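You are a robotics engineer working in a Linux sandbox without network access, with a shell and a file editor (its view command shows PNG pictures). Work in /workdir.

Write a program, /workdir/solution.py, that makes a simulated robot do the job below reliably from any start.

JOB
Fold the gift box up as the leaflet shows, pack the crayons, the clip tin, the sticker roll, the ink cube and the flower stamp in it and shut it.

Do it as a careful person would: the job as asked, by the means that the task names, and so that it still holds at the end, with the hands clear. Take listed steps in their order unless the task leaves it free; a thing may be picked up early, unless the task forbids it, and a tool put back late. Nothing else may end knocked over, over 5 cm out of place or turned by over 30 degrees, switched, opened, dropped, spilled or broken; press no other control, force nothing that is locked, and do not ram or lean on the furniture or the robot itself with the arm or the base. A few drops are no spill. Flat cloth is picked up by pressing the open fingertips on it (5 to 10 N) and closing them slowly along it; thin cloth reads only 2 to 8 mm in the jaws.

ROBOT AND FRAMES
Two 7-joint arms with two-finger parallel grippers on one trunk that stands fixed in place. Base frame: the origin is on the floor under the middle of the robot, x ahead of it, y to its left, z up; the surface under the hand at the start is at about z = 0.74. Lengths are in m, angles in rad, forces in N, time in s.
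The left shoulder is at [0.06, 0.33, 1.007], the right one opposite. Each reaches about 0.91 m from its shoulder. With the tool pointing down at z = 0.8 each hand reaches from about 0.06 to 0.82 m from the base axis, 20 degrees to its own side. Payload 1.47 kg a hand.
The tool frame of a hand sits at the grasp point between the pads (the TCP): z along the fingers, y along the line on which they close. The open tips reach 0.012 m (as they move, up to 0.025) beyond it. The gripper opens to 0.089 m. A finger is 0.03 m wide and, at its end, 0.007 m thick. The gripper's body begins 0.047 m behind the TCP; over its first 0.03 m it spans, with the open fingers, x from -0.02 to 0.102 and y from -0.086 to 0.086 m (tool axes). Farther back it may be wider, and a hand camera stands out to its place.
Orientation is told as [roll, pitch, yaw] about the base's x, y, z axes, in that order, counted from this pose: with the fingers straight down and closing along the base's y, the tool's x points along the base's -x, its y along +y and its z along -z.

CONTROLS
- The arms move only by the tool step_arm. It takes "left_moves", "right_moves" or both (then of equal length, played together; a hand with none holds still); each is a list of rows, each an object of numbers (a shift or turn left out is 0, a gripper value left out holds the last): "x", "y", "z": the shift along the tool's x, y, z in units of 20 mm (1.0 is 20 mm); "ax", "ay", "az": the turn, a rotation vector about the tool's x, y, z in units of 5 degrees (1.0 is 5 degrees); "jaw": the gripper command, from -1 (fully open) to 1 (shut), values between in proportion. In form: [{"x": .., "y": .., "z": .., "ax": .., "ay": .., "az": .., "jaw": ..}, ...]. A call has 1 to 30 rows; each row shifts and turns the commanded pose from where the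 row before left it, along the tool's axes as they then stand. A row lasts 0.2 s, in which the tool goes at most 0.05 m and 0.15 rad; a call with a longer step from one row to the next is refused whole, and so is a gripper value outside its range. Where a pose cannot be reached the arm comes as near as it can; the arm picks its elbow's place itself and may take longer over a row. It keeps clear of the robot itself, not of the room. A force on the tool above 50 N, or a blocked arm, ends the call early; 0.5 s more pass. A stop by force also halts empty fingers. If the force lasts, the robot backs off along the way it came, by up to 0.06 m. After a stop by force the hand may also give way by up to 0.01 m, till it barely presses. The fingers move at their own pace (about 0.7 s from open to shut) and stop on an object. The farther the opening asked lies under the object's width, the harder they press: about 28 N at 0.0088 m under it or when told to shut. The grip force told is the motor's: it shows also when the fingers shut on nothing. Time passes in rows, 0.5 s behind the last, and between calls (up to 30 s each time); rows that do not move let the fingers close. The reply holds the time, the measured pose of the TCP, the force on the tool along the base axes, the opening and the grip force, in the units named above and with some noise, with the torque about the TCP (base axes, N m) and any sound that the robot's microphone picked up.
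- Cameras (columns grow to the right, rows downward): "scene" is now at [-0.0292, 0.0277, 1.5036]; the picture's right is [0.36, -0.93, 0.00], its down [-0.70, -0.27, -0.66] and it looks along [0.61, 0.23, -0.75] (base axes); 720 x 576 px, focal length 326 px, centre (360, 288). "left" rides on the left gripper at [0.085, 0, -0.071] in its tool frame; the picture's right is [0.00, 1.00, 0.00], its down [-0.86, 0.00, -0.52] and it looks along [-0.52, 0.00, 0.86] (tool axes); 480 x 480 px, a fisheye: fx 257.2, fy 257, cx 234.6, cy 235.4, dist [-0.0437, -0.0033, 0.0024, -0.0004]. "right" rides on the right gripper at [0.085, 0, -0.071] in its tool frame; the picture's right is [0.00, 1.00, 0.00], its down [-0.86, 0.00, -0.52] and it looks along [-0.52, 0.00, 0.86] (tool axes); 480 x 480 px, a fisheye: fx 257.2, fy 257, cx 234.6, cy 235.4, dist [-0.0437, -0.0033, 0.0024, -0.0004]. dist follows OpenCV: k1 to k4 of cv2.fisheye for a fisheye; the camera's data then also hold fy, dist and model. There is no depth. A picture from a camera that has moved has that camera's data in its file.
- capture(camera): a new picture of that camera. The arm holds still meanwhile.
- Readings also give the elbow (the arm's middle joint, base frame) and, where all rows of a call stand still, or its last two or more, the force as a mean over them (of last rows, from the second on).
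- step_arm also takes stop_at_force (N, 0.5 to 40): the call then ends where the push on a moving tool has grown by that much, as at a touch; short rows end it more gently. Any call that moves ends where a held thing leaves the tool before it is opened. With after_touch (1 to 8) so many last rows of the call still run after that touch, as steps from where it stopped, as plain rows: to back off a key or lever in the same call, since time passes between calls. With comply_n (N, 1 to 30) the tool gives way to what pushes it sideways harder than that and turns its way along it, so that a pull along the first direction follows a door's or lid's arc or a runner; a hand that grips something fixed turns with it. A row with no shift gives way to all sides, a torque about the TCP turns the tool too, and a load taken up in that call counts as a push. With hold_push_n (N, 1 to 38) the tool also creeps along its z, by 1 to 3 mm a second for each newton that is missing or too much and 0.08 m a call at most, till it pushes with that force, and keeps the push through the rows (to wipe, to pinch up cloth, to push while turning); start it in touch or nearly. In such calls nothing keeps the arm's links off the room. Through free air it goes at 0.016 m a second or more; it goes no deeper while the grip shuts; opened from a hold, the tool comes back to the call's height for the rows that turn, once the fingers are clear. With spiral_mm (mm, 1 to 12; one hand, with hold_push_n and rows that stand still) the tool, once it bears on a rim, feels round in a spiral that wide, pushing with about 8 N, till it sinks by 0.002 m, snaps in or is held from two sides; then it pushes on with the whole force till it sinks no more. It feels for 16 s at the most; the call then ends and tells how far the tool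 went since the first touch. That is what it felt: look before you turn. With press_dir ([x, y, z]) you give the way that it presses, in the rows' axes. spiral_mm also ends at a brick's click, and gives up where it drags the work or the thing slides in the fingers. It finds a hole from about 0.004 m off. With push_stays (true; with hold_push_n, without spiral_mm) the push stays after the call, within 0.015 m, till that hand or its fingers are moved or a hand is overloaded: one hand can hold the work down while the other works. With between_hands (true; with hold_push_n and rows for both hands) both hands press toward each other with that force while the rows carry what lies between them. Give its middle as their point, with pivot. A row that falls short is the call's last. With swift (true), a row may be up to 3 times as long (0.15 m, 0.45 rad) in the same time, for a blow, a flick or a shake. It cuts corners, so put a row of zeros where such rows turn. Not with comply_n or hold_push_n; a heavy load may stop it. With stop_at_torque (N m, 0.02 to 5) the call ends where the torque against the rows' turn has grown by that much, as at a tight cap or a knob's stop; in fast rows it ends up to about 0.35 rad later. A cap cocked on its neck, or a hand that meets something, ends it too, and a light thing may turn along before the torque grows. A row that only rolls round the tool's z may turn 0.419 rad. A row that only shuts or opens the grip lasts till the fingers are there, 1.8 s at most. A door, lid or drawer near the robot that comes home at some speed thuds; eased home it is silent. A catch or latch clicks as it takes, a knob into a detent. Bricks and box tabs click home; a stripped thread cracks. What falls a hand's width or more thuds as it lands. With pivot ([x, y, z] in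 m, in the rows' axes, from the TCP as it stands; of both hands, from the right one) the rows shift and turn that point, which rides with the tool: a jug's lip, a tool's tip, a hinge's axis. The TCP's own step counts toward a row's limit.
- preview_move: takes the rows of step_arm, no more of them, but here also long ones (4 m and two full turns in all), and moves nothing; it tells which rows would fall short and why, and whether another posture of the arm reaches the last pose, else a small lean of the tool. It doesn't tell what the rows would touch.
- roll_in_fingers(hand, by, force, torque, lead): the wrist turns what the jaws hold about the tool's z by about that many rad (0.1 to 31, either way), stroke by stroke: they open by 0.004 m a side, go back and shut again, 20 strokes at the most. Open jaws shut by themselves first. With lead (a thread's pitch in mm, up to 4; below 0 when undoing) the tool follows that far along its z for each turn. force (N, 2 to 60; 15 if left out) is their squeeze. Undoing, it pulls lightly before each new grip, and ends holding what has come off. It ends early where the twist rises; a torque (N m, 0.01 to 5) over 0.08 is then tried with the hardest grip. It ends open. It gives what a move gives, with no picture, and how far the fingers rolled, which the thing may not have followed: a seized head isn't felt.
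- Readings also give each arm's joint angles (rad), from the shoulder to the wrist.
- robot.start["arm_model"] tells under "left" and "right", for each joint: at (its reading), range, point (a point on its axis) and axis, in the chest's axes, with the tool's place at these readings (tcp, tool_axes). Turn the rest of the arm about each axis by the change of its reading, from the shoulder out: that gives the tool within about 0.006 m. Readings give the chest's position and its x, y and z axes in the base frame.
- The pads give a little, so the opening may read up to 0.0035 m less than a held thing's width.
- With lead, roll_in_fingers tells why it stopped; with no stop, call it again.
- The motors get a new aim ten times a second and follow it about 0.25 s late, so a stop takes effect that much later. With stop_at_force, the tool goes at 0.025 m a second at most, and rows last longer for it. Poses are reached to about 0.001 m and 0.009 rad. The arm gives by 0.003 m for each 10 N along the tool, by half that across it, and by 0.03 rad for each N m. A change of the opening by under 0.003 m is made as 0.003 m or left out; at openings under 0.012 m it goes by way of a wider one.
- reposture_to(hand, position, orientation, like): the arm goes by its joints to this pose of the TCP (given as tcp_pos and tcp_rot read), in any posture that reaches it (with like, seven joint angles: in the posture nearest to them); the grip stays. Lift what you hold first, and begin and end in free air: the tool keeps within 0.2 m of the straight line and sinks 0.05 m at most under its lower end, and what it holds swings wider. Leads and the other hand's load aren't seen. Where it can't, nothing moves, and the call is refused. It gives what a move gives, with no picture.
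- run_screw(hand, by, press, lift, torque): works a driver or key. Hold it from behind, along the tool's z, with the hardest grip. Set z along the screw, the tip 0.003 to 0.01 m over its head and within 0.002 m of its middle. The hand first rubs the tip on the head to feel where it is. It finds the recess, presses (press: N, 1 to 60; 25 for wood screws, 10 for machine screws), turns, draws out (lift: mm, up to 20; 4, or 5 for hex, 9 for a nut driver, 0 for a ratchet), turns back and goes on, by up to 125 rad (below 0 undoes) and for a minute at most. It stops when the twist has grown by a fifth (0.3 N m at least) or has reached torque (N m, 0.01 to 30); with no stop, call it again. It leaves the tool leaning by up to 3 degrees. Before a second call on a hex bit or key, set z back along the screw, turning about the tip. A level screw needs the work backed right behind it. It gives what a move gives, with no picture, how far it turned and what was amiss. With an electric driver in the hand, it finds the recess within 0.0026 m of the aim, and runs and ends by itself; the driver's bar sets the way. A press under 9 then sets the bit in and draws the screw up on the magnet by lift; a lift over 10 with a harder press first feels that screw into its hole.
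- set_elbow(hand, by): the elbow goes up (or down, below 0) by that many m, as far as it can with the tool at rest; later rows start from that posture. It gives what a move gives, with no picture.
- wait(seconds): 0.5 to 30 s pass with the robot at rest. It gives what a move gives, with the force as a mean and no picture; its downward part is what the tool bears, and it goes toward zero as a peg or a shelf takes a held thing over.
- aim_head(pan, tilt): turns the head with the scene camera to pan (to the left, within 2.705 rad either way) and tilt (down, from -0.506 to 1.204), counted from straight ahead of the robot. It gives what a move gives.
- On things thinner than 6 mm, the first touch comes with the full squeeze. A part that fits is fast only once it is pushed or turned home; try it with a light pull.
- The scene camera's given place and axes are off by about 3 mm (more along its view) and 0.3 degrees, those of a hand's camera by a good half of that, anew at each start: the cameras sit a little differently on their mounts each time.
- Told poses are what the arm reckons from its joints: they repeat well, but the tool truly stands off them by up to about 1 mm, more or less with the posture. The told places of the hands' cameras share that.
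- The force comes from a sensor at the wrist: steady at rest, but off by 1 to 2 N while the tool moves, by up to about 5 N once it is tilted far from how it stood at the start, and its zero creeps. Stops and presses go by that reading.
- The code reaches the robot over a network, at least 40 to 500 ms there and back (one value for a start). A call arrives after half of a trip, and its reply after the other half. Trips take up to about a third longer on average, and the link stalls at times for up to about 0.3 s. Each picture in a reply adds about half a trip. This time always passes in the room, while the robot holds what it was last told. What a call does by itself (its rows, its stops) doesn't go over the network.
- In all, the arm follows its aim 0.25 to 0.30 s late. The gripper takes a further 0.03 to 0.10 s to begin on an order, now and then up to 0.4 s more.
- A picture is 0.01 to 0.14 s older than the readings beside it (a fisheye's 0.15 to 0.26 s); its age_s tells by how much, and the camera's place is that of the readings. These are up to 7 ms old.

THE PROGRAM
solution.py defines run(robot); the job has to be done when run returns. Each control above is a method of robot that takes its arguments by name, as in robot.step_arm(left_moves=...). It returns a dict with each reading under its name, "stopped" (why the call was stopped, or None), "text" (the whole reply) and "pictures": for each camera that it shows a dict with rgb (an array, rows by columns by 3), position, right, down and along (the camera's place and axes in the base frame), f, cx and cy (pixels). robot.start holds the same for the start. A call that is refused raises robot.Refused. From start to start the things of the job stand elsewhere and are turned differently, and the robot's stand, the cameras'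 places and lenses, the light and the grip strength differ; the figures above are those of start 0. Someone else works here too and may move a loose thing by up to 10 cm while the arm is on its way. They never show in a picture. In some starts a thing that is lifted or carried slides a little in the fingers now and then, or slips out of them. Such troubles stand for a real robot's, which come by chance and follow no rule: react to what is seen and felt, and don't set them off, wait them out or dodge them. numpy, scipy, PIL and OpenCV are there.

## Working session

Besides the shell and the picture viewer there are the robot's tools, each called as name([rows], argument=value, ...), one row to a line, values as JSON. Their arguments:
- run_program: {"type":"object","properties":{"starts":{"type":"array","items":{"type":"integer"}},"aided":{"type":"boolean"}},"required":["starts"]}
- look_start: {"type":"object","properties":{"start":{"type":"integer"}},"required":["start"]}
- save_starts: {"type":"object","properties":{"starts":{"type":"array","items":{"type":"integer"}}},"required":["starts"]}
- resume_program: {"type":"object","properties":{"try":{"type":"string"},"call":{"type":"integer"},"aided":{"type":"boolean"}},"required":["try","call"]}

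Start 0 reads:
time_s: 0.0
left_tcp_pos: [0.3893, 0.2502, 1.0582]
left_tcp_rot: [0.0, 0.0, 0.002]
left_ft_force: [0.0, 0.0, 0.0]
left_moment: [0.0, 0.0, 0.0]
left_opening: 0.0889
left_gripper_force: 0.2
left_joint angles: [0.611, -0.503, -0.29, 2.229, -0.14, 1.398, -2.761]
left_elbow: [-0.011, 0.398, 1.2879]
right_tcp_pos: [0.4409, -0.1403, 1.043]
right_tcp_rot: [0.0, 0.002, 0.002]
right_ft_force: [0.0, 0.0, 0.0]
right_moment: [0.0, 0.0, 0.0]
right_opening: 0.0889
right_gripper_force: 0.0
right_joint angles: [1.456, -0.302, -0.871, 2.011, -0.236, 1.335, -2.478]
right_elbow: [0.0941, -0.3891, 1.2969]
chest position: [-0.0, -0.0, 1.0068]
chest axes: [[1.0, 0.0004, 0.0], [-0.0004, 1.0, 0.0], [0.0, 0.0, 1.0]]
head pan, tilt: [0.365, 0.855]
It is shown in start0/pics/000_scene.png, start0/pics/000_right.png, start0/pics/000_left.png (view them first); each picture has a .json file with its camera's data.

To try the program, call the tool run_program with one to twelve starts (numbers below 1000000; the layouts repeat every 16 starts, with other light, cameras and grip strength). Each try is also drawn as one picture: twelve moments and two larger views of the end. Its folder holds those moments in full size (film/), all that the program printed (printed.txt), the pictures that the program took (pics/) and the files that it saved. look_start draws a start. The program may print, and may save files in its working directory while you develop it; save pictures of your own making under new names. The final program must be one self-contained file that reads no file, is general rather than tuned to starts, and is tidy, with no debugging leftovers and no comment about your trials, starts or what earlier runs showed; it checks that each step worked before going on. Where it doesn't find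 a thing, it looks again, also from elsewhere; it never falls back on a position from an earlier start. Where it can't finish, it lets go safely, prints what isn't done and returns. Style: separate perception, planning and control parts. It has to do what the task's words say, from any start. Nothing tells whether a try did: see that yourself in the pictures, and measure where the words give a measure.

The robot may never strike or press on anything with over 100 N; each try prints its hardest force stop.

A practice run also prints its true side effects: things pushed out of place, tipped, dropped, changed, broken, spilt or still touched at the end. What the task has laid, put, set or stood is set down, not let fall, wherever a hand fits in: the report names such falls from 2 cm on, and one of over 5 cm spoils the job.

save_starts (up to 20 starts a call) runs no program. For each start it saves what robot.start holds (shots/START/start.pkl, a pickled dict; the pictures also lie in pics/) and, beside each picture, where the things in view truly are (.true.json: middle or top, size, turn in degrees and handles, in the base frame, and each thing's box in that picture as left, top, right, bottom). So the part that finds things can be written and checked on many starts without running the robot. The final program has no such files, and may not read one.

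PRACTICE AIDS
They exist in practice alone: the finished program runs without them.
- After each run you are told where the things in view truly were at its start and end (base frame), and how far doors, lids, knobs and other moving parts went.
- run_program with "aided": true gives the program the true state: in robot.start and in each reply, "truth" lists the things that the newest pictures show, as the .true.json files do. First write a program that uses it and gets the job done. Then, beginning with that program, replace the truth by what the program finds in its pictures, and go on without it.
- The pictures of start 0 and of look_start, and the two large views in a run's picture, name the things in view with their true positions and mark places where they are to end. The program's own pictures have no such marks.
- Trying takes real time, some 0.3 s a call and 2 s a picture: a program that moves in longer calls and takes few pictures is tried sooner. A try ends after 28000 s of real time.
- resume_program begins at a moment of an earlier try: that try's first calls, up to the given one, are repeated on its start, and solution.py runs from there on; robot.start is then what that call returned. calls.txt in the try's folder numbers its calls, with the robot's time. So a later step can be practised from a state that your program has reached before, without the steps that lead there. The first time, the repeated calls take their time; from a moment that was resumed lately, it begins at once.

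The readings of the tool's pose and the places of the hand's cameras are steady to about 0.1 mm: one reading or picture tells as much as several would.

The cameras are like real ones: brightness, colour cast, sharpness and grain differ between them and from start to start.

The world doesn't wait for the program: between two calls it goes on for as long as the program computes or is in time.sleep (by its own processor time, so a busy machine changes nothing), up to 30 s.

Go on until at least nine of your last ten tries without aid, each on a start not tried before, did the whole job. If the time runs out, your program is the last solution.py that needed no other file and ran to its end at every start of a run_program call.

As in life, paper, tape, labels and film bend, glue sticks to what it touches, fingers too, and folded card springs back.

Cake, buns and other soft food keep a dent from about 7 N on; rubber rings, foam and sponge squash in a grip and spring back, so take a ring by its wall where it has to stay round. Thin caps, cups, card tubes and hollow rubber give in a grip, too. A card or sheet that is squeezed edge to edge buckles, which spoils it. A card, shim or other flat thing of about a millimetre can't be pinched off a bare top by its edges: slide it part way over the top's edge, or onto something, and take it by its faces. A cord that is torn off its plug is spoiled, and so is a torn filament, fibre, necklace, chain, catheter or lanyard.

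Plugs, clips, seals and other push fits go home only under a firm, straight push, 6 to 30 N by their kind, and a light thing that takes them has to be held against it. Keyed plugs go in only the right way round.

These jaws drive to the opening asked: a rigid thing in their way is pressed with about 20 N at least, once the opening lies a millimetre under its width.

```bash
cd /workdir; ls -laR . | head -50; cat start0/pics/*.json; nproc; free -g; python3 -c "import cv2, scipy, numpy; print(cv2.__version__, scipy.__version__, numpy.__version__)"
```

```text
.:
total 16
drwxr-xr-x  4 agent agent 4096 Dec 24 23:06 .
drwxr-xr-x 22 root  root  4096 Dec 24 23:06 ..
drwxr-xr-x  2 agent agent 4096 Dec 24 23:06 pics
drwxr-xr-x  3 agent agent 4096 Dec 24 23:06 start0

./pics:
total 8
drwxr-xr-x 2 agent agent 4096 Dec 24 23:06 .
drwxr-xr-x 4 agent agent 4096 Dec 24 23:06 ..

./start0:
total 12
drwxr-xr-x 3 agent agent 4096 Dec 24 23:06 .
drwxr-xr-x 4 agent agent 4096 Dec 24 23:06 ..
drwxr-xr-x 2 agent agent 4096 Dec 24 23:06 pics

./start0/pics:
total 1228
drwxr-xr-x 2 agent agent   4096 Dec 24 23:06 .
drwxr-xr-x 3 agent agent   4096 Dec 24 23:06 ..
-rw-r--r-- 1 agent agent    274 Jan  1  1970 000_left.json
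-rw-r--r-- 1 agent agent 285509 Jan  1  1970 000_left.png
-rw-r--r-- 1 agent agent    275 Jan  1  1970 000_right.json
-rw-r--r-- 1 agent agent 379462 Jan  1  1970 000_right.png
-rw-r--r-- 1 agent agent    197 Jan  1  1970 000_scene.json
-rw-r--r-- 1 agent agent 567794 Jan  1  1970 000_scene.png
{"position": [0.3049, 0.2502, 1.1283], "right": [-0.0008, 1.0, -0.001], "down": [0.8558, 0.0012, 0.5173], "along": [0.5173, -0.0005, -0.8558], "f": 257.2, "cx": 234.6, "cy": 235.4, "fy": 257.0, "dist": [-0.0437, -0.0033, 0.0024, -0.0004], "model": "fisheye", "age_s": 0.233}{"position": [0.3557, -0.1409, 1.1141], "right": [-0.0016, 1.0, -0.0012], "down": [0.8563, 0.002, 0.5166], "along": [0.5166, -0.0003, -0.8563], "f": 257.2, "cx": 234.6, "cy": 235.4, "fy": 257.0, "dist": [-0.0437, -0.0033, 0.0024, -0.0004], "model": "fisheye", "age_s": 0.196}{"position": [-0.0292, 0.0277, 1.5036], "right": [0.3563, -0.9344, 0.0], "down": [-0.7046, -0.2687, -0.6567], "along": [0.6136, 0.234, -0.7542], "f": 325.6, "cx": 360.0, "cy": 288.0, "age_s": 0.11}2
               total        used        free      shared  buff/cache   available
Mem:               3           0           3           0           0           3
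Swap:              0           0           0
4.12.0 1.16.1 2.3.5
```

View /workdir/start0/pics/000_scene.png

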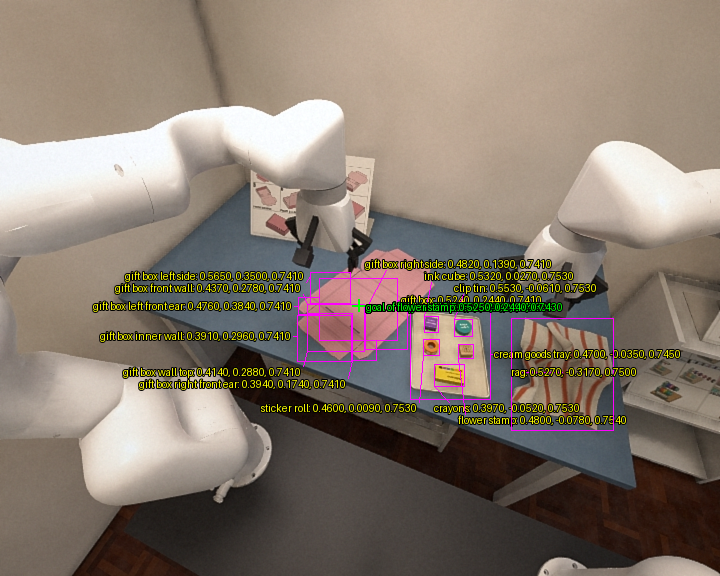

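View /workdir/start0/pics/000_right.png

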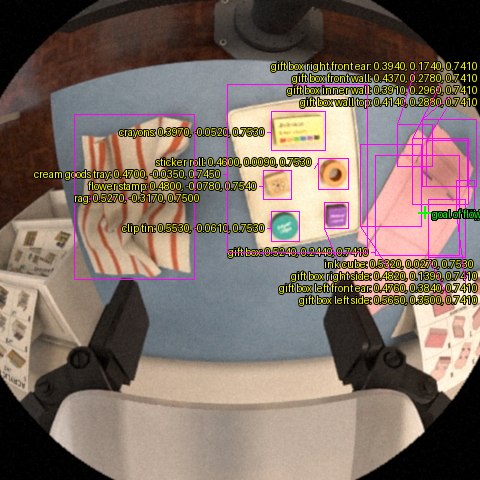

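View /workdir/start0/pics/000_left.png

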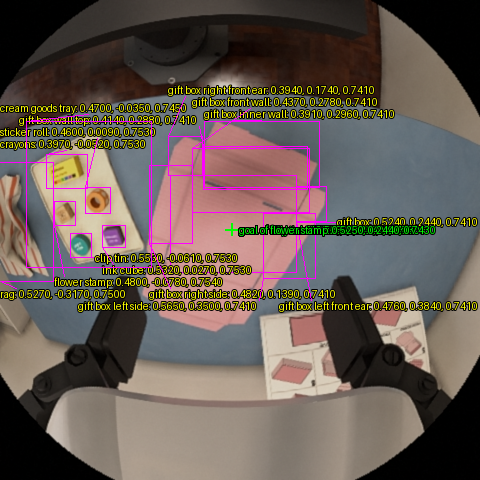

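save_starts(starts=[0,1,2,3,4,5,6,7,8,9,10,11,12,13,14,15])

```text
shots/0: start.pkl, pics/000_scene.true.json, pics/000_right.true.json, pics/000_left.true.json
shots/1: start.pkl, pics/000_scene.true.json, pics/000_right.true.json, pics/000_left.true.json
shots/2: start.pkl, pics/000_scene.true.json, pics/000_right.true.json, pics/000_left.true.json
shots/3: start.pkl, pics/000_scene.true.json, pics/000_right.true.json, pics/000_left.true.json
shots/4: start.pkl, pics/000_scene.true.json, pics/000_right.true.json, pics/000_left.true.json
shots/5: start.pkl, pics/000_scene.true.json, pics/000_right.true.json, pics/000_left.true.json
shots/6: start.pkl, pics/000_scene.true.json, pics/000_right.true.json, pics/000_left.true.json
shots/7: start.pkl, pics/000_scene.true.json, pics/000_right.true.json, pics/000_left.true.json
shots/8: start.pkl, pics/000_scene.true.json, pics/000_right.true.json, pics/000_left.true.json
shots/9: start.pkl, pics/000_scene.true.json, pics/000_right.true.json, pics/000_left.true.json
shots/10: start.pkl, pics/000_scene.true.json, pics/000_right.true.json, pics/000_left.true.json
shots/11: start.pkl, pics/000_scene.true.json, pics/000_right.true.json, pics/000_left.true.json
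shots/12: start.pkl, pics/000_scene.true.json, pics/000_right.true.json, pics/000_left.true.json
shots/13: start.pkl, pics/000_scene.true.json, pics/000_right.true.json, pics/000_left.true.json
shots/14: start.pkl, pics/000_scene.true.json, pics/000_right.true.json, pics/000_left.true.json
shots/15: start.pkl, pics/000_scene.true.json, pics/000_right.true.json, pics/000_left.true.json
```

```bash
cd /workdir; ls shots/0 shots/0/pics; cat shots/0/pics/000_scene.true.json; echo; cat shots/0/pics/000_left.true.json; python3 -c "
import pickle
d=pickle.load(open('shots/0/start.pkl','rb'))
for k,v in d.items():
    if k=='pictures':
        for c,p in v.items(): print(c,{a:(b if a!='rgb' else b.shape) for a,b in p.items()})
    else: print(k,':',v)
"
```

```text
shots/0:
pics
start.pkl

shots/0/pics:
000_left.json
000_left.png
000_left.true.json
000_right.json
000_right.png
000_right.true.json
000_scene.json
000_scene.png
000_scene.true.json
{"time_s": 0.0, "things": [{"name": "gift box", "centre": [0.524, 0.244, 0.741], "size": [0.183, 0.143, 0.003], "yaw": -111.0, "tilt": 0, "foot_top_z": [0.74, 0.743], "box": [319, 278, 397, 340]}, {"name": "crayons", "centre": [0.397, -0.052, 0.753], "size": [0.07, 0.038, 0.018], "yaw": 99.0, "tilt": 0, "foot_top_z": [0.744, 0.762], "box": [434, 364, 464, 386]}, {"name": "gift box inside", "top": [0.525, 0.244, 0.743], "size": [0.156, 0.106], "yaw": -111.0}, {"name": "clip tin", "centre": [0.553, -0.061, 0.753], "size": [0.046, 0.046, 0.018], "yaw": 113.0, "tilt": 0, "foot_top_z": [0.744, 0.762], "box": [454, 319, 472, 336]}, {"name": "sticker roll", "centre": [0.46, 0.009, 0.753], "size": [0.04, 0.038, 0.019], "yaw": 103.0, "tilt": 0, "foot_top_z": [0.744, 0.763], "box": [423, 339, 439, 355]}, {"name": "ink cube", "centre": [0.532, 0.027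, 0.753], "size": [0.034, 0.034, 0.019], "yaw": 97.0, "tilt": 0, "foot_top_z": [0.744, 0.763], "box": [424, 316, 438, 332]}, {"name": "flower stamp", "centre": [0.48, -0.078, 0.754], "size": [0.032, 0.032, 0.02], "yaw": 111.0, "tilt": 0, "foot_top_z": [0.744, 0.764], "box": [458, 344, 473, 358]}, {"name": "gift box wall top", "centre": [0.414, 0.288, 0.741], "moves": "turns", "axis": [0.36, 0.93, 0.0], "pivot": [0.417, 0.286, 0.741], "now": -0.0, "shut_open": [90.0, 0.0], "box": [307, 313, 352, 351]}, {"name": "gift box inner wall", "centre": [0.391, 0.296, 0.741], "handles": [[0.379, 0.301, 0.741]], "moves": "turns", "axis": [0.36, 0.93, 0.0], "pivot": [0.411, 0.289, 0.741], "now": 0.0, "shut_open": [90.0, 0.0], "box": [297, 315, 351, 361]}, {"name": "cream goods tray", "centre": [0.47, -0.035, 0.745], "size": [0.19, 0.24, 0.011], "yaw": 103.0, "tilt": 0, "foot_top_z": [0.74, 0.751], "box": [410, 311, 490, 399]}, {"name": "gift box front wall", "centre": [0.437, 0.278, 0.741], "moves": "turns", "axis": [0.36, 0.93, 0.0], "pivot": [0.457, 0.271, 0.741], "now": -0.0, "shut_open": [90.0, 0.0], "box": [307, 304, 364, 351]}, {"name": "gift box right front ear", "centre": [0.394, 0.174, 0.741], "handles": [[0.376, 0.186, 0.741]], "moves": "turns", "axis": [0.36, 0.93, 0.0], "pivot": [0.419, 0.163, 0.741], "now": -0.0, "shut_open": [90.0, 0.0], "box": [352, 340, 376, 360]}, {"name": "gift box right side", "centre": [0.482, 0.139, 0.741], "moves": "turns", "axis": [-0.93, 0.36, 0.0], "pivot": [0.49, 0.159, 0.741], "now": 0.0, "shut_open": [90.0, 0.0], "box": [365, 310, 407, 349]}, {"name": "rag", "centre": [0.527, -0.317, 0.75], "corners": [[0.388, -0.39, 0.744], [0.673, -0.439, 0.741], [0.662, -0.225, 0.741], [0.391, -0.203, 0.742]], "top_z": 0.784, "own_corners": [[0.386, -0.217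, 0.741], [0.388, -0.39, 0.744], [0.673, -0.439, 0.741], [0.662, -0.225, 0.741]], "lies_open": 0.58, "box": [511, 318, 613, 430]}, {"name": "gift box left front ear", "centre": [0.476, 0.384, 0.741], "handles": [[0.453, 0.384, 0.741]], "moves": "turns", "axis": [0.36, 0.93, 0.0], "pivot": [0.502, 0.375, 0.741], "now": -0.0, "shut_open": [90.0, 0.0], "box": [298, 297, 319, 314]}, {"name": "gift box left side", "centre": [0.565, 0.35, 0.741], "moves": "turns", "axis": [0.93, -0.36, 0.0], "pivot": [0.557, 0.33, 0.741], "now": 0.0, "shut_open": [90.0, 0.0], "box": [310, 272, 350, 303]}]}
{"time_s": 0.0, "things": [{"name": "gift box", "centre": [0.524, 0.244, 0.741], "size": [0.183, 0.143, 0.003], "yaw": -111.0, "tilt": 0, "foot_top_z": [0.74, 0.743], "box": [170, 175, 296, 272]}, {"name": "crayons", "centre": [0.397, -0.052, 0.753], "size": [0.07, 0.038, 0.018], "yaw": 99.0, "tilt": 0, "foot_top_z": [0.744, 0.762], "box": [46, 154, 87, 188]}, {"name": "gift box inside", "top": [0.525, 0.244, 0.743], "size": [0.156, 0.106], "yaw": -111.0}, {"name": "clip tin", "centre": [0.553, -0.061, 0.753], "size": [0.046, 0.046, 0.018], "yaw": 113.0, "tilt": 0, "foot_top_z": [0.744, 0.762], "box": [70, 233, 91, 257]}, {"name": "sticker roll", "centre": [0.46, 0.009, 0.753], "size": [0.04, 0.038, 0.019], "yaw": 103.0, "tilt": 0, "foot_top_z": [0.744, 0.763], "box": [85, 187, 110, 213]}, {"name": "ink cube", "centre": [0.532, 0.027, 0.753], "size": [0.034, 0.034, 0.019], "yaw": 97.0, "tilt": 0, "foot_top_z": [0.744, 0.763], "box": [102, 225, 125, 247]}, {"name": "flower stamp", "centre": [0.48, -0.078, 0.754], "size": [0.032, 0.032, 0.02], "yaw": 111.0, "tilt": 0, "foot_top_z": [0.744, 0.764], "box": [54, 201, 75, 225]}, {"name": "gift box wall top", "centre": [0.414, 0.288, 0.741], "moves":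 "turns", "axis": [0.36, 0.93, 0.0], "pivot": [0.417, 0.286, 0.741], "now": -0.0, "shut_open": [90.0, 0.0], "box": [203, 146, 307, 189]}, {"name": "gift box inner wall", "centre": [0.391, 0.296, 0.741], "handles": [[0.379, 0.301, 0.741]], "moves": "turns", "axis": [0.36, 0.93, 0.0], "pivot": [0.411, 0.289, 0.741], "now": 0.0, "shut_open": [90.0, 0.0], "box": [204, 121, 319, 187]}, {"name": "cream goods tray", "centre": [0.47, -0.035, 0.745], "size": [0.19, 0.24, 0.011], "yaw": 103.0, "tilt": 0, "foot_top_z": [0.74, 0.751], "box": [26, 121, 151, 267]}, {"name": "gift box front wall", "centre": [0.437, 0.278, 0.741], "moves": "turns", "axis": [0.36, 0.93, 0.0], "pivot": [0.457, 0.271, 0.741], "now": -0.0, "shut_open": [90.0, 0.0], "box": [192, 148, 309, 212]}, {"name": "gift box right front ear", "centre": [0.394, 0.174, 0.741], "handles": [[0.376, 0.186, 0.741]], "moves": "turns", "axis": [0.36, 0.93, 0.0], "pivot": [0.419, 0.163, 0.741], "now": -0.0, "shut_open": [90.0, 0.0], "box": [168, 136, 202, 175]}, {"name": "gift box right side", "centre": [0.482, 0.139, 0.741], "moves": "turns", "axis": [-0.93, 0.36, 0.0], "pivot": [0.49, 0.159, 0.741], "now": 0.0, "shut_open": [90.0, 0.0], "box": [149, 165, 192, 243]}, {"name": "rag", "centre": [0.527, -0.317, 0.75], "corners": [[0.388, -0.39, 0.744], [0.673, -0.439, 0.741], [0.662, -0.225, 0.741], [0.391, -0.203, 0.742]], "top_z": 0.784, "own_corners": [[0.386, -0.217, 0.741], [0.388, -0.39, 0.744], [0.673, -0.439, 0.741], [0.662, -0.225, 0.741]], "lies_open": 0.58, "box": [-20, 162, 53, 281]}, {"name": "gift box left front ear", "centre": [0.476, 0.384, 0.741], "handles": [[0.453, 0.384, 0.741]], "moves": "turns", "axis": [0.36, 0.93, 0.0], "pivot": [0.502, 0.375, 0.741], "now": -0.0, "shut_open": [90.0, 0.0], "box": [296, 186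, 326, 221]}, {"name": "gift box left side", "centre": [0.565, 0.35, 0.741], "moves": "turns", "axis": [0.93, -0.36, 0.0], "pivot": [0.557, 0.33, 0.741], "now": 0.0, "shut_open": [90.0, 0.0], "box": [263, 213, 315, 278]}]}stopped : None
text : time_s: 0.0
left_tcp_pos: [0.3893, 0.2502, 1.0582]
left_tcp_rot: [0.0, 0.0, 0.002]
left_ft_force: [0.0, 0.0, 0.0]
left_moment: [0.0, 0.0, 0.0]
left_opening: 0.0889
left_gripper_force: 0.2
left_joint angles: [0.611, -0.503, -0.29, 2.229, -0.14, 1.398, -2.761]
left_elbow: [-0.011, 0.398, 1.2879]
right_tcp_pos: [0.4409, -0.1403, 1.043]
right_tcp_rot: [0.0, 0.002, 0.002]
right_ft_force: [0.0, 0.0, 0.0]
right_moment: [0.0, 0.0, 0.0]
right_opening: 0.0889
right_gripper_force: 0.0
right_joint angles: [1.456, -0.302, -0.871, 2.011, -0.236, 1.335, -2.478]
right_elbow: [0.0941, -0.3891, 1.2969]
chest position: [-0.0, -0.0, 1.0068]
chest axes: [[1.0, 0.0004, 0.0], [-0.0004, 1.0, 0.0], [0.0, 0.0, 1.0]]
head pan, tilt: [0.365, 0.855]
time_s : 0.0
left_tcp_pos : [0.3893, 0.2502, 1.0582]
left_tcp_rot : [0.0, 0.0, 0.002]
left_ft_force : [0.0, 0.0, 0.0]
left_moment : [0.0, 0.0, 0.0]
left_opening : 0.0889
left_gripper_force : 0.2
left_joint angles : [0.611, -0.503, -0.29, 2.229, -0.14, 1.398, -2.761]
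left_elbow : [-0.011, 0.398, 1.2879]
right_tcp_pos : [0.4409, -0.1403, 1.043]
right_tcp_rot : [0.0, 0.002, 0.002]
right_ft_force : [0.0, 0.0, 0.0]
right_moment : [0.0, 0.0, 0.0]
right_opening : 0.0889
right_gripper_force : 0.0
right_joint angles : [1.456, -0.302, -0.871, 2.011, -0.236, 1.335, -2.478]
right_elbow : [0.0941, -0.3891, 1.2969]
chest position : [-0.0, -0.0, 1.0068]
chest axes : [[1.0, 0.0004, 0.0], [-0.0004, 1.0, 0.0], [0.0, 0.0, 1.0]]
head pan, tilt : [0.365, 0.855]
scene {'position': array([-0.0292,  0.0277,  1.5036]), 'right': array([ 0.3563, -0.9344,  0.    ]), 'down': array([-0.7046, -0.2687, -0.6567]), 'along': array([ 0.6136,  0.234 , -0.7542]), 'f': 325.6, 'cx': 360.0, 'cy': 288.0, 'age_s': 0.11, 'rgb': (576, 720, 3)}
right {'position': array([ 0.3557, -0.1409,  1.1141]), 'right': array([-0.0016,  1.    , -0.0012]), 'down': array([0.8563, 0.002 , 0.5166]), 'along': array([ 5.166e-01, -3.000e-04, -8.563e-01]), 'f': 257.2, 'cx': 234.6, 'cy': 235.4, 'fy': 257.0, 'dist': array([-0.0437, -0.0033,  0.0024, -0.0004]), 'model': 'fisheye', 'age_s': 0.196, 'rgb': (480, 480, 3)}
left {'position': array([0.3049, 0.2502, 1.1283]), 'right': array([-8.e-04,  1.e+00, -1.e-03]), 'down': array([0.8558, 0.0012, 0.5173]), 'along': array([ 5.173e-01, -5.000e-04, -8.558e-01]), 'f': 257.2, 'cx': 234.6, 'cy': 235.4, 'fy': 257.0, 'dist': array([-0.0437, -0.0033,  0.0024, -0.0004]), 'model': 'fisheye', 'age_s': 0.233, 'rgb': (480, 480, 3)}
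arm_model : {'left': {'at': [0.61156, -0.50248, -0.29025, 2.22931, -0.14015, 1.39818, -2.76129], 'range': [[-3.05433, 3.05433], [-2.02458, 2.05949], [-3.05433, 3.05433], [-0.05236, 3.15905], [-3.05433, 3.05433], [-1.65806, 3.10669], [-3.05433, 3.05433]], 'point': [[0.06, 0.33, 0.0], [0.06, 0.33, 0.0], [-0.0555, 0.411, 0.2568], [-0.0108, 0.398, 0.281], [0.3188, 0.2781, 0.2979], [0.3188, 0.2781, 0.2979], [0.3894, 0.2499, 0.201]], 'axis': [[0.0, 0.0, -1.0], [0.5742, 0.8187, 0.0], [0.3943, -0.2765, -0.8764], [0.3448, 0.9285, -0.1378], [-0.915, 0.3653, 0.1713], [0.3707, 0.9288, -0.0001], [-0.0003, 0.0003, 1.0]], 'slides': [False, False, False, False, False, False, False], 'tcp': [0.3895, 0.2499, 0.0512], 'tool_axes': [[-1.0, -0.0006, -0.0003], [-0.0006, 1.0, -0.0003], [0.0003, -0.0003, -1.0]]}, 'right': {'at': [1.4556, -0.30124, -0.87074, 2.01097, -0.23562, 1.3357, -2.47907], 'range': [[-3.05433, 3.05433], [-2.02458, 2.05949], [-3.05433, 3.05433], [-0.05236, 3.15905], [-3.05433, 3.05433], [-1.65806, 3.10669], [-3.05433, 3.05433]], 'point': [[0.06, -0.33, 0.0], [0.06, -0.33, 0.0], [0.05, -0.4164, 0.2798], [0.0936, -0.3889, 0.2898], [0.381, -0.1872, 0.283], [0.381, -0.1872, 0.283], [0.4407, -0.1404, 0.1859]], 'axis': [[0.0, 0.0, 1.0], [-0.9934, 0.115, 0.0], [-0.0341, -0.2948, 0.9549], [-0.556, 0.7996, 0.227], [0.7659, 0.5989, -0.2339], [-0.616, 0.7878, 0.0], [-0.0009, -0.0006, -1.0]], 'slides': [False, False, False, False, False, False, False], 'tcp': [0.4406, -0.1405, 0.0361], 'tool_axes': [[-1.0, -0.0011, 0.0009], [-0.0011, 1.0, -0.0006], [-0.0009, -0.0006, -1.0]]}}
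```

```bash
cd /workdir; mkdir -p tmp; cat > tools_sheet.py <<'E'
import sys,cv2,numpy as np
def sheet(files,out,cols=4,w=480):
    ims=[]
    for f in files:
        im=cv2.imread(f); s=w/im.shape[1]
        im=cv2.resize(im,None,fx=s,fy=s,interpolation=cv2.INTER_AREA if s<1 else cv2.INTER_CUBIC)
        cv2.putText(im,'/'.join(f.split('/')[-3:]).replace('/pics','').replace('/film',''),(4,14),0,0.45,(0,255,255),1)
        ims.append(im)
    h=max(i.shape[0] for i in ims)
    ims=[np.pad(i,((0,h-i.shape[0]),(0,0),(0,0))) for i in ims]
    while len(ims)%cols: ims.append(np.zeros_like(ims[0]))
    cv2.imwrite(out,np.vstack([np.hstack(ims[i:i+cols]) for i in range(0,len(ims),cols)]))
if __name__=='__main__':
    sheet(sys.argv[4:],sys.argv[1],int(sys.argv[2]),int(sys.argv[3]))
E
python3 tools_sheet.py tmp/s.png 4 500 $(for i in $(seq 0 15); do echo shots/$i/pics/000_scene.png; done)
python3 - <<'E'
import json
for i in range(16):
    T={}
    for c in ['scene','left','right']:
        for t in json.load(open(f'shots/{i}/pics/000_{c}.true.json'))['things']: T[t['name']]=t
    print(i)
    print('  ',[ (n,t['centre'],t.get('size'),t.get('yaw')) for n,t in T.items() if 'centre' in t and ('moves' not in t)])
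    print('  ',[n[9:] for n,t in T.items() if 'moves' in t])
E
```

```text
0
   [('gift box', [0.524, 0.244, 0.741], [0.183, 0.143, 0.003], -111.0), ('crayons', [0.397, -0.052, 0.753], [0.07, 0.038, 0.018], 99.0), ('clip tin', [0.553, -0.061, 0.753], [0.046, 0.046, 0.018], 113.0), ('sticker roll', [0.46, 0.009, 0.753], [0.04, 0.038, 0.019], 103.0), ('ink cube', [0.532, 0.027, 0.753], [0.034, 0.034, 0.019], 97.0), ('flower stamp', [0.48, -0.078, 0.754], [0.032, 0.032, 0.02], 111.0), ('cream goods tray', [0.47, -0.035, 0.745], [0.19, 0.24, 0.011], 103.0), ('rag', [0.527, -0.317, 0.75], None, None)]
   ['wall top', 'inner wall', 'front wall', 'right front ear', 'right side', 'left front ear', 'left side']
1
   [('gift box', [0.454, 0.232, 0.741], [0.183, 0.143, 0.003], -113.0), ('crayons', [0.572, -0.065, 0.753], [0.07, 0.038, 0.018], -112.0), ('clip tin', [0.443, 0.023, 0.753], [0.046, 0.046, 0.018], -98.0), ('sticker roll', [0.487, -0.085, 0.753], [0.04, 0.038, 0.019], -108.0), ('ink cube', [0.416, -0.062, 0.753], [0.034, 0.034, 0.019], -114.0), ('flower stamp', [0.514, 0.001, 0.754], [0.032, 0.032, 0.02], -100.0), ('cream goods tray', [0.501, -0.042, 0.745], [0.19, 0.24, 0.011], -108.0), ('rag', [0.527, -0.317, 0.75], None, None)]
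   ['right back ear', 'right lid wing', 'right side', 'front wall', 'right front ear', 'wall top', 'back wall']
2
   [('gift box', [0.474, 0.124, 0.741], [0.183, 0.143, 0.003], -68.0), ('crayons', [0.373, -0.141, 0.753], [0.07, 0.038, 0.018], 94.0), ('clip tin', [0.528, -0.165, 0.753], [0.046, 0.046, 0.018], 108.0), ('sticker roll', [0.441, -0.086, 0.753], [0.04, 0.038, 0.019], 98.0), ('ink cube', [0.515, -0.076, 0.753], [0.034, 0.034, 0.019], 92.0), ('flower stamp', [0.453, -0.175, 0.754], [0.032, 0.032, 0.02], 106.0), ('cream goods tray', [0.447, -0.131, 0.745], [0.19, 0.24, 0.011], 98.0)]
   ['left side', 'left front ear', 'front wall', 'wall top', 'left back ear', 'back wall', 'inner wall', 'right side']
3
   [('gift box', [0.494, 0.227, 0.741], [0.183, 0.143, 0.003], -86.0), ('crayons', [0.5, -0.138, 0.753], [0.07, 0.038, 0.018], -173.0), ('clip tin', [0.515, 0.017, 0.753], [0.046, 0.046, 0.018], -159.0), ('sticker roll', [0.442, -0.073, 0.753], [0.04, 0.038, 0.019], -169.0), ('ink cube', [0.427, 0.0, 0.753], [0.034, 0.034, 0.019], -175.0), ('flower stamp', [0.53, -0.056, 0.754], [0.032, 0.032, 0.02], -161.0)]
   ['left side', 'front wall', 'left front ear', 'wall top', 'inner wall', 'back wall', 'left back ear', 'right side', 'right front ear']
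4
   [('gift box', [0.542, 0.17, 0.741], [0.183, 0.143, 0.003], -86.0), ('crayons', [0.652, -0.142, 0.753], [0.07, 0.038, 0.018], -73.0), ('clip tin', [0.496, -0.152, 0.753], [0.046, 0.046, 0.018], -59.0), ('sticker roll', [0.598, -0.21, 0.753], [0.04, 0.038, 0.019], -69.0), ('ink cube', [0.527, -0.236, 0.753], [0.034, 0.034, 0.019], -75.0), ('flower stamp', [0.566, -0.126, 0.754], [0.032, 0.032, 0.02], -61.0), ('cream goods tray', [0.582, -0.168, 0.745], [0.19, 0.24, 0.011], -69.0), ('rag', [0.527, -0.417, 0.75], None, None)]
   ['right front ear', 'front wall', 'wall top', 'inner wall', 'right side', 'left front ear', 'right back ear']
5
   [('gift box', [0.398, 0.176, 0.741], [0.183, 0.143, 0.003], -95.0), ('crayons', [0.459, -0.086, 0.753], [0.07, 0.038, 0.018], -97.0), ('clip tin', [0.312, -0.033, 0.753], [0.046, 0.046, 0.018], -83.0), ('sticker roll', [0.382, -0.127, 0.753], [0.04, 0.038, 0.019], -93.0), ('ink cube', [0.307, -0.122, 0.753], [0.034, 0.034, 0.019], -99.0), ('flower stamp', [0.387, -0.037, 0.754], [0.032, 0.032, 0.02], -85.0), ('rag', [0.427, -0.367, 0.75], None, None), ('cream goods tray', [0.385, -0.082, 0.745], [0.19, 0.24, 0.011], -93.0)]
   ['back wall', 'right side', 'right back ear', 'left side', 'front wall', 'left back ear', 'lid']
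6
   [('gift box', [0.5, 0.193, 0.741], [0.183, 0.143, 0.003], -74.0), ('crayons', [0.628, -0.067, 0.753], [0.07, 0.038, 0.018], -85.0), ('clip tin', [0.473, -0.044, 0.753], [0.046, 0.046, 0.018], -71.0), ('sticker roll', [0.56, -0.122, 0.753], [0.04, 0.038, 0.019], -81.0), ('ink cube', [0.486, -0.133, 0.753], [0.034, 0.034, 0.019], -87.0), ('flower stamp', [0.547, -0.033, 0.754], [0.032, 0.032, 0.02], -73.0), ('cream goods tray', [0.554, -0.078, 0.745], [0.19, 0.24, 0.011], -81.0)]
   ['left front ear', 'front wall', 'wall top', 'inner wall', 'left side', 'right front ear', 'left back ear', 'back wall']
7
   [('gift box', [0.525, 0.02, 0.741], [0.183, 0.143, 0.003], -102.0), ('crayons', [0.546, -0.237, 0.753], [0.07, 0.038, 0.018], -104.0), ('clip tin', [0.406, -0.166, 0.753], [0.046, 0.046, 0.018], -90.0), ('sticker roll', [0.464, -0.268, 0.753], [0.04, 0.038, 0.019], -100.0), ('ink cube', [0.39, -0.254, 0.753], [0.034, 0.034, 0.019], -106.0), ('flower stamp', [0.48, -0.179, 0.754], [0.032, 0.032, 0.02], -92.0)]
   ['front wall', 'wall top', 'inner wall', 'right side', 'left side', 'back wall', 'right front ear', 'left front ear', 'right back ear']
8
   [('gift box', [0.564, 0.188, 0.741], [0.183, 0.143, 0.003], -112.0), ('crayons', [0.63, -0.088, 0.753], [0.07, 0.038, 0.018], -94.0), ('clip tin', [0.48, -0.044, 0.753], [0.046, 0.046, 0.018], -80.0), ('sticker roll', [0.555, -0.133, 0.753], [0.04, 0.038, 0.019], -90.0), ('ink cube', [0.48, -0.134, 0.753], [0.034, 0.034, 0.019], -96.0), ('flower stamp', [0.555, -0.043, 0.754], [0.032, 0.032, 0.02], -82.0)]
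   ['front wall', 'left side', 'wall top', 'left front ear', 'inner wall', 'back wall', 'right side', 'left back ear', 'right front ear']
9
   [('gift box', [0.616, 0.32, 0.741], [0.183, 0.143, 0.003], -86.0), ('crayons', [0.454, -0.032, 0.753], [0.07, 0.038, 0.018], 110.0), ('clip tin', [0.609, -0.011, 0.753], [0.046, 0.046, 0.018], 124.0), ('sticker roll', [0.503, 0.04, 0.753], [0.04, 0.038, 0.019], 114.0), ('ink cube', [0.572, 0.071, 0.753], [0.034, 0.034, 0.019], 108.0), ('flower stamp', [0.54, -0.042, 0.754], [0.032, 0.032, 0.02], 122.0), ('cream goods tray', [0.522, -0.001, 0.745], [0.19, 0.24, 0.011], 114.0)]
   ['left front ear', 'front wall', 'wall top', 'inner wall', 'left side', 'right front ear', 'left back ear', 'back wall']
10
   [('gift box', [0.533, 0.209, 0.741], [0.183, 0.143, 0.003], -107.0), ('crayons', [0.575, -0.187, 0.753], [0.07, 0.038, 0.018], 170.0), ('clip tin', [0.635, -0.043, 0.753], [0.046, 0.046, 0.018], -176.0), ('sticker roll', [0.538, -0.108, 0.753], [0.04, 0.038, 0.019], 174.0), ('ink cube', [0.545, -0.033, 0.753], [0.034, 0.034, 0.019], 168.0), ('flower stamp', [0.627, -0.117, 0.754], [0.032, 0.032, 0.02], -178.0)]
   ['front wall', 'wall top', 'inner wall', 'left front ear', 'left side', 'right front ear', 'right side', 'back wall', 'left back ear']
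11
   [('gift box', [0.408, 0.306, 0.741], [0.183, 0.143, 0.003], -57.0), ('crayons', [0.443, -0.041, 0.753], [0.07, 0.038, 0.018], 98.0), ('clip tin', [0.6, -0.054, 0.753], [0.046, 0.046, 0.018], 112.0), ('sticker roll', [0.507, 0.019, 0.753], [0.04, 0.038, 0.019], 102.0), ('ink cube', [0.581, 0.034, 0.753], [0.034, 0.034, 0.019], 96.0), ('flower stamp', [0.526, -0.069, 0.754], [0.032, 0.032, 0.02], 110.0)]
   ['right side', 'right front ear', 'front wall', 'right back ear', 'back wall', 'wall top', 'inner wall', 'left side', 'right lid wing']
12
   [('gift box', [0.497, 0.25, 0.741], [0.183, 0.143, 0.003], -95.0), ('crayons', [0.386, -0.007, 0.753], [0.07, 0.038, 0.018], 67.0), ('clip tin', [0.513, -0.098, 0.753], [0.046, 0.046, 0.018], 81.0), ('sticker roll', [0.471, 0.011, 0.753], [0.04, 0.038, 0.019], 71.0), ('ink cube', [0.542, -0.013, 0.753], [0.034, 0.034, 0.019], 65.0), ('flower stamp', [0.442, -0.074, 0.754], [0.032, 0.032, 0.02], 79.0)]
   ['front wall', 'wall top', 'left side', 'left front ear', 'inner wall', 'back wall', 'right side', 'left back ear', 'right front ear']
13
   [('gift box', [0.464, 0.218, 0.741], [0.183, 0.143, 0.003], -97.0), ('crayons', [0.618, -0.143, 0.753], [0.07, 0.038, 0.018], -122.0), ('clip tin', [0.506, -0.033, 0.753], [0.046, 0.046, 0.018], -108.0), ('sticker roll', [0.53, -0.148, 0.753], [0.04, 0.038, 0.019], -118.0), ('ink cube', [0.464, -0.113, 0.753], [0.034, 0.034, 0.019], -124.0), ('flower stamp', [0.572, -0.068, 0.754], [0.032, 0.032, 0.02], -110.0)]
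   ['front wall', 'left side', 'wall top', 'back wall', 'inner wall', 'left front ear', 'right side', 'left back ear', 'right front ear']
14
   [('gift box', [0.588, 0.259, 0.741], [0.183, 0.143, 0.003], -89.0), ('crayons', [0.618, -0.075, 0.753], [0.07, 0.038, 0.018], -98.0), ('clip tin', [0.471, -0.021, 0.753], [0.046, 0.046, 0.018], -84.0), ('sticker roll', [0.54, -0.115, 0.753], [0.04, 0.038, 0.019], -94.0), ('ink cube', [0.466, -0.111, 0.753], [0.034, 0.034, 0.019], -100.0), ('flower stamp', [0.546, -0.025, 0.754], [0.032, 0.032, 0.02], -86.0), ('cream goods tray', [0.543, -0.07, 0.745], [0.19, 0.24, 0.011], -94.0), ('rag', [0.577, -0.317, 0.75], None, None)]
   ['inner wall', 'wall top', 'right front ear', 'front wall', 'right side', 'left front ear', 'left side']
15
   [('gift box', [0.594, 0.256, 0.741], [0.183, 0.143, 0.003], -118.0), ('crayons', [0.46, 0.004, 0.753], [0.07, 0.038, 0.018], -3.0), ('clip tin', [0.418, -0.147, 0.753], [0.046, 0.046, 0.018], 11.0), ('sticker roll', [0.506, -0.071, 0.753], [0.04, 0.038, 0.019], 1.0), ('ink cube', [0.508, -0.146, 0.753], [0.034, 0.034, 0.019], -5.0), ('flower stamp', [0.416, -0.072, 0.754], [0.032, 0.032, 0.02], 9.0), ('cream goods tray', [0.461, -0.071, 0.745], [0.19, 0.24, 0.011], 1.0), ('rag', [0.577, -0.317, 0.75], None, None)]
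   ['right front ear', 'front wall', 'wall top', 'inner wall', 'right side', 'left front ear', 'right back ear']
```

View /workdir/tmp/s.png

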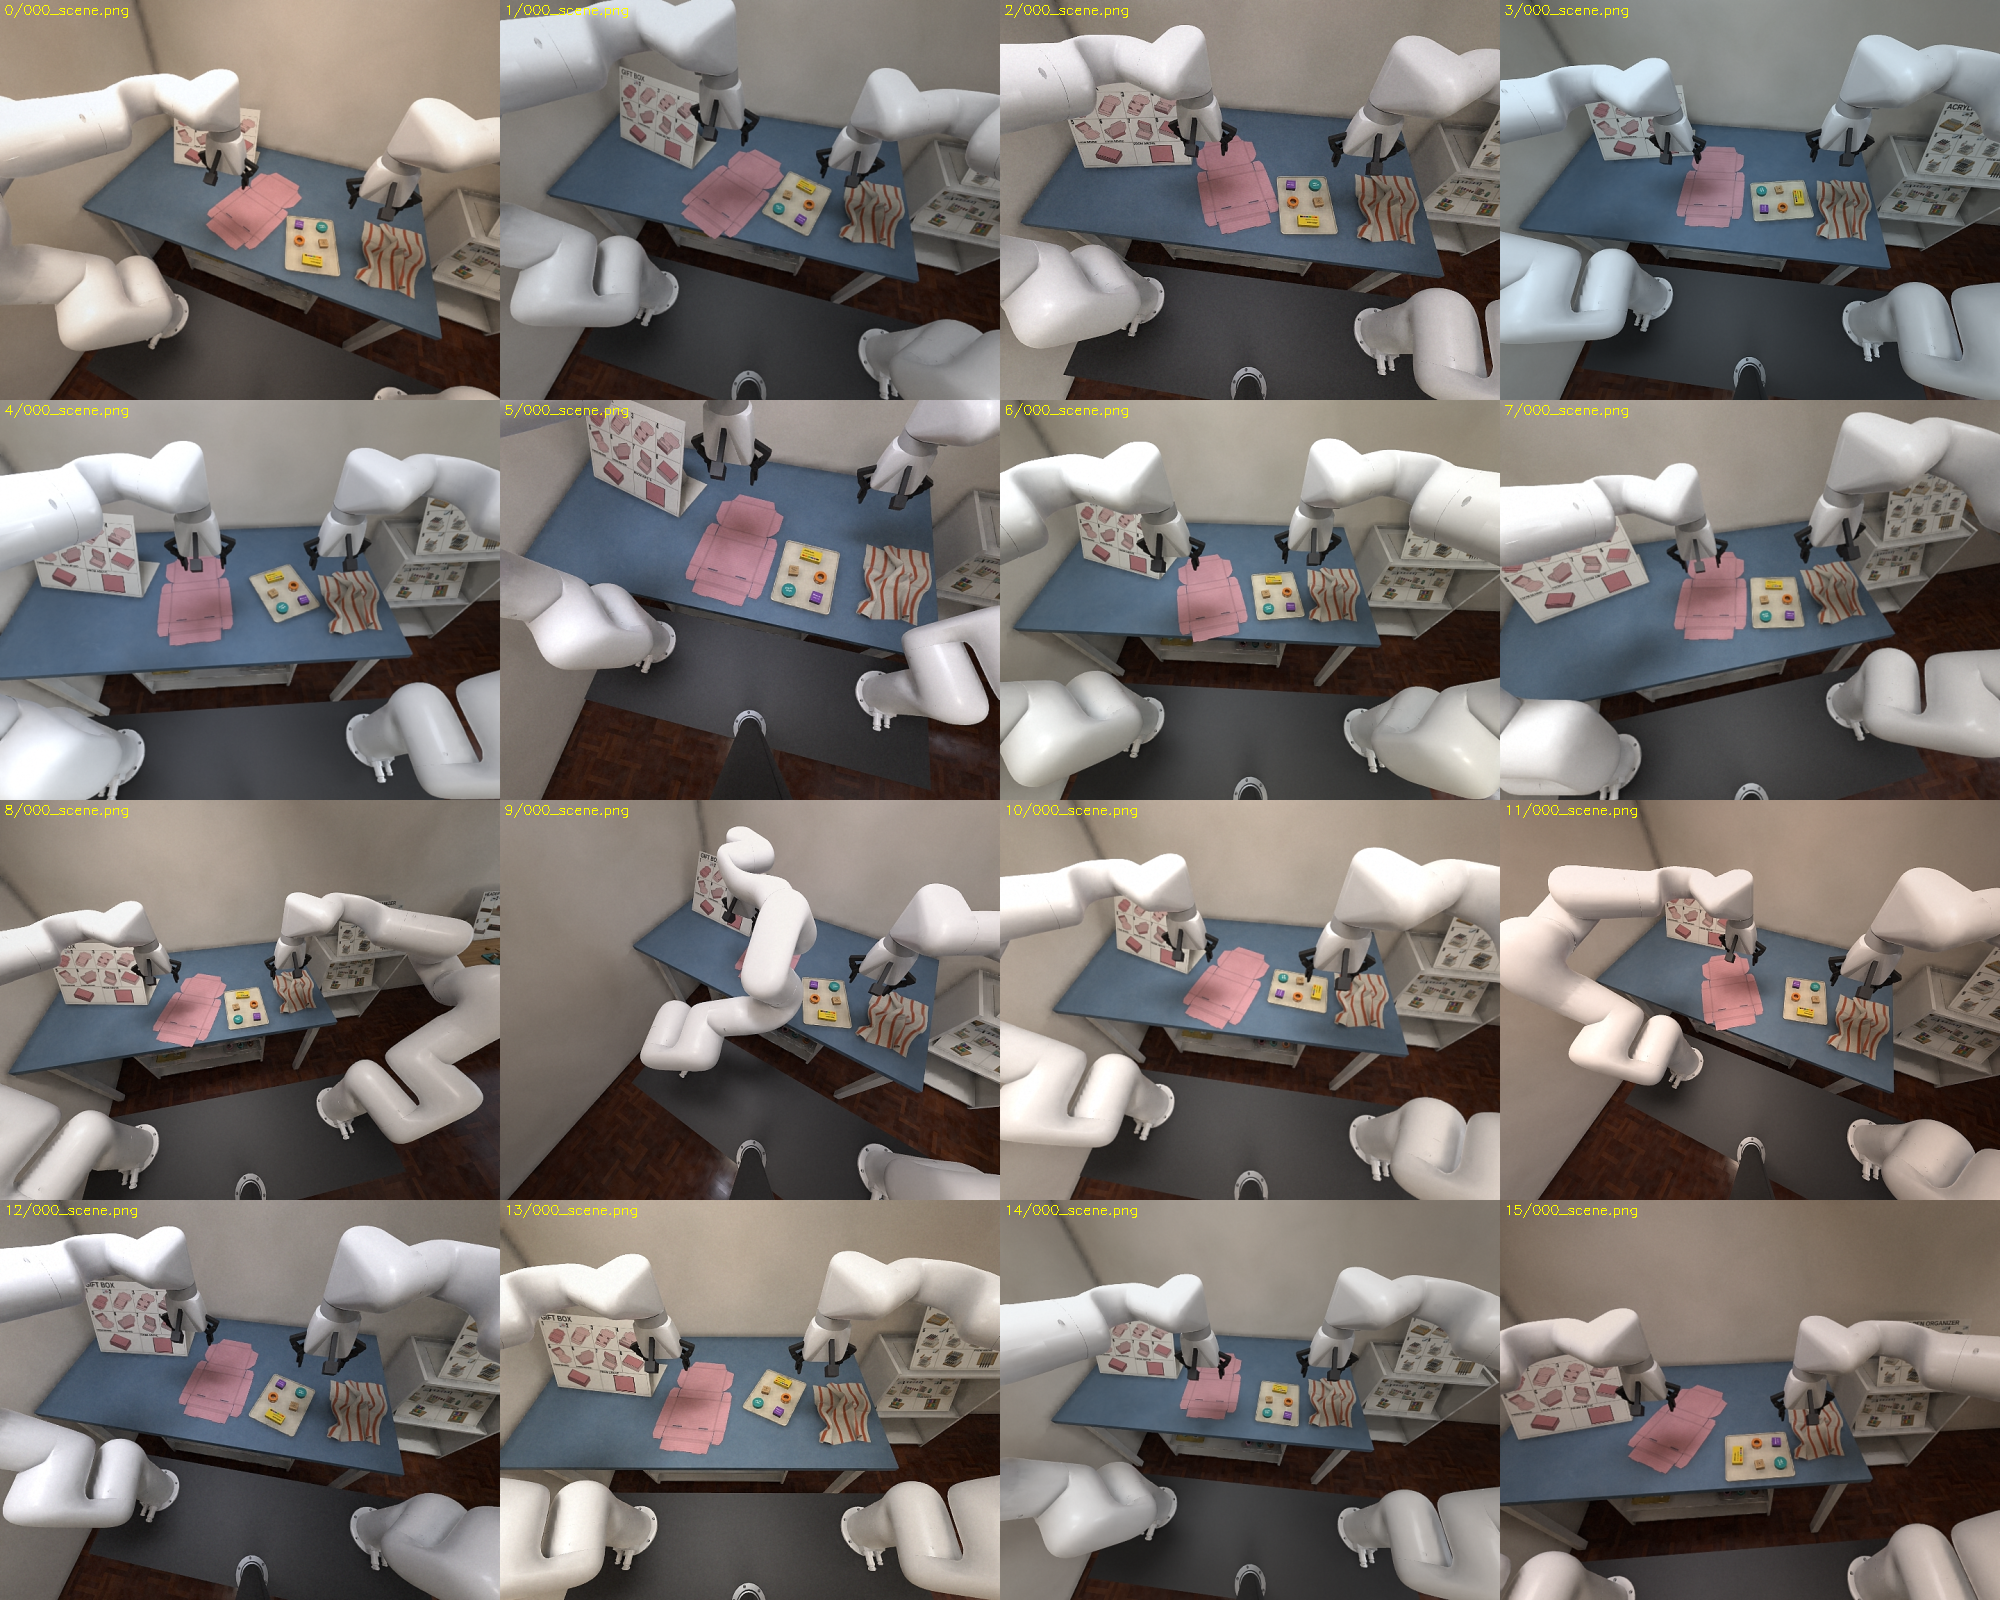

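```bash
cd /workdir; cat > lib0.py <<'E'
import numpy as np, cv2, pickle, json, time
from scipy.spatial.transform import Rotation as Rot
R0=np.diag([-1.,1.,-1.])
def rpy2R(r): return Rot.from_euler('xyz',r).as_matrix()@R0
def R2rpy(R): return Rot.from_matrix(R@R0.T).as_euler('xyz')
def ray(cam,uv):
    uv=np.atleast_2d(np.asarray(uv,float))
    x=(uv[:,0]-cam['cx'])/cam['f']; y=(uv[:,1]-cam['cy'])/cam.get('fy',cam['f'])
    if cam.get('model')=='fisheye':
        rd=np.hypot(x,y); th=rd.copy(); k=cam['dist']
        for _ in range(8):
            t2=th*th; th=rd/(1+t2*(k[0]+t2*(k[1]+t2*(k[2]+t2*k[3]))))
        s=np.sin(th)/np.maximum(rd,1e-9); d=np.c_[x*s,y*s,np.cos(th)]
    else: d=np.c_[x,y,np.ones_like(x)]
    return d@np.array([cam['right'],cam['down'],cam['along']])
def onplane(cam,uv,z):
    d=ray(cam,uv); p=np.array(cam['position']); return p+d*((z-p[2])/d[:,2])[:,None]
def project(cam,P):
    P=np.asarray(P,float); sh=P.shape[:-1]
    q=(P.reshape(-1,3)-np.array(cam['position']))@np.array([cam['right'],cam['down'],cam['along']]).T
    if cam.get('model')=='fisheye':
        r=np.hypot(q[:,0],q[:,1]); th=np.arctan2(r,q[:,2]); k=cam['dist']; t2=th*th
        s=th*(1+t2*(k[0]+t2*(k[1]+t2*(k[2]+t2*k[3]))))/np.maximum(r,1e-9)
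    else: s=1/np.maximum(q[:,2],1e-6)
    return np.c_[cam['cx']+cam['f']*q[:,0]*s,cam['cy']+cam.get('fy',cam['f'])*q[:,1]*s].reshape(sh+(2,))
E
python3 - <<'E'
from lib0 import *
d=pickle.load(open('shots/13/start.pkl','rb'))
c=d['pictures']['scene']
print(onplane(c,[[(537-500)*1.44,(1381-1200)*1.44],[(651-500)*1.44,(1399-1200)*1.44]],0.74))
print(d['text'])
cv2.imwrite('tmp/a.png',cv2.resize(c['rgb'][130:420,20:480,::-1],None,fx=3,fy=3,interpolation=cv2.INTER_CUBIC))
E
```

```text
[[0.6315571  0.94695928 0.74      ]
 [0.53270609 0.41460582 0.74      ]]
time_s: 0.0
left_tcp_pos: [0.4487, 0.2335, 1.024]
left_tcp_rot: [0.002, 0.0, -0.002]
left_ft_force: [0.0, 0.0, 0.0]
left_moment: [0.0, 0.0, 0.0]
left_opening: 0.0888
left_gripper_force: 0.1
left_joint angles: [1.299, -0.449, -0.885, 2.133, -0.358, 1.321, -2.587]
left_elbow: [0.0731, 0.435, 1.285]
right_tcp_pos: [0.4235, -0.1865, 1.0392]
right_tcp_rot: [0.0, 0.0, 0.0]
right_ft_force: [0.0, 0.0, 0.0]
right_moment: [0.0, 0.0, 0.0]
right_opening: 0.0888
right_gripper_force: 0.1
right_joint angles: [1.419, -0.496, -0.846, 2.122, -0.372, 1.377, -2.431]
right_elbow: [0.0831, -0.4431, 1.2809]
chest position: [-0.0, -0.0, 1.0069]
chest axes: [[1.0, 0.0004, 0.0], [-0.0004, 1.0, 0.0], [0.0, 0.0, 1.0]]
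head pan, tilt: [0.002, 0.937]
```

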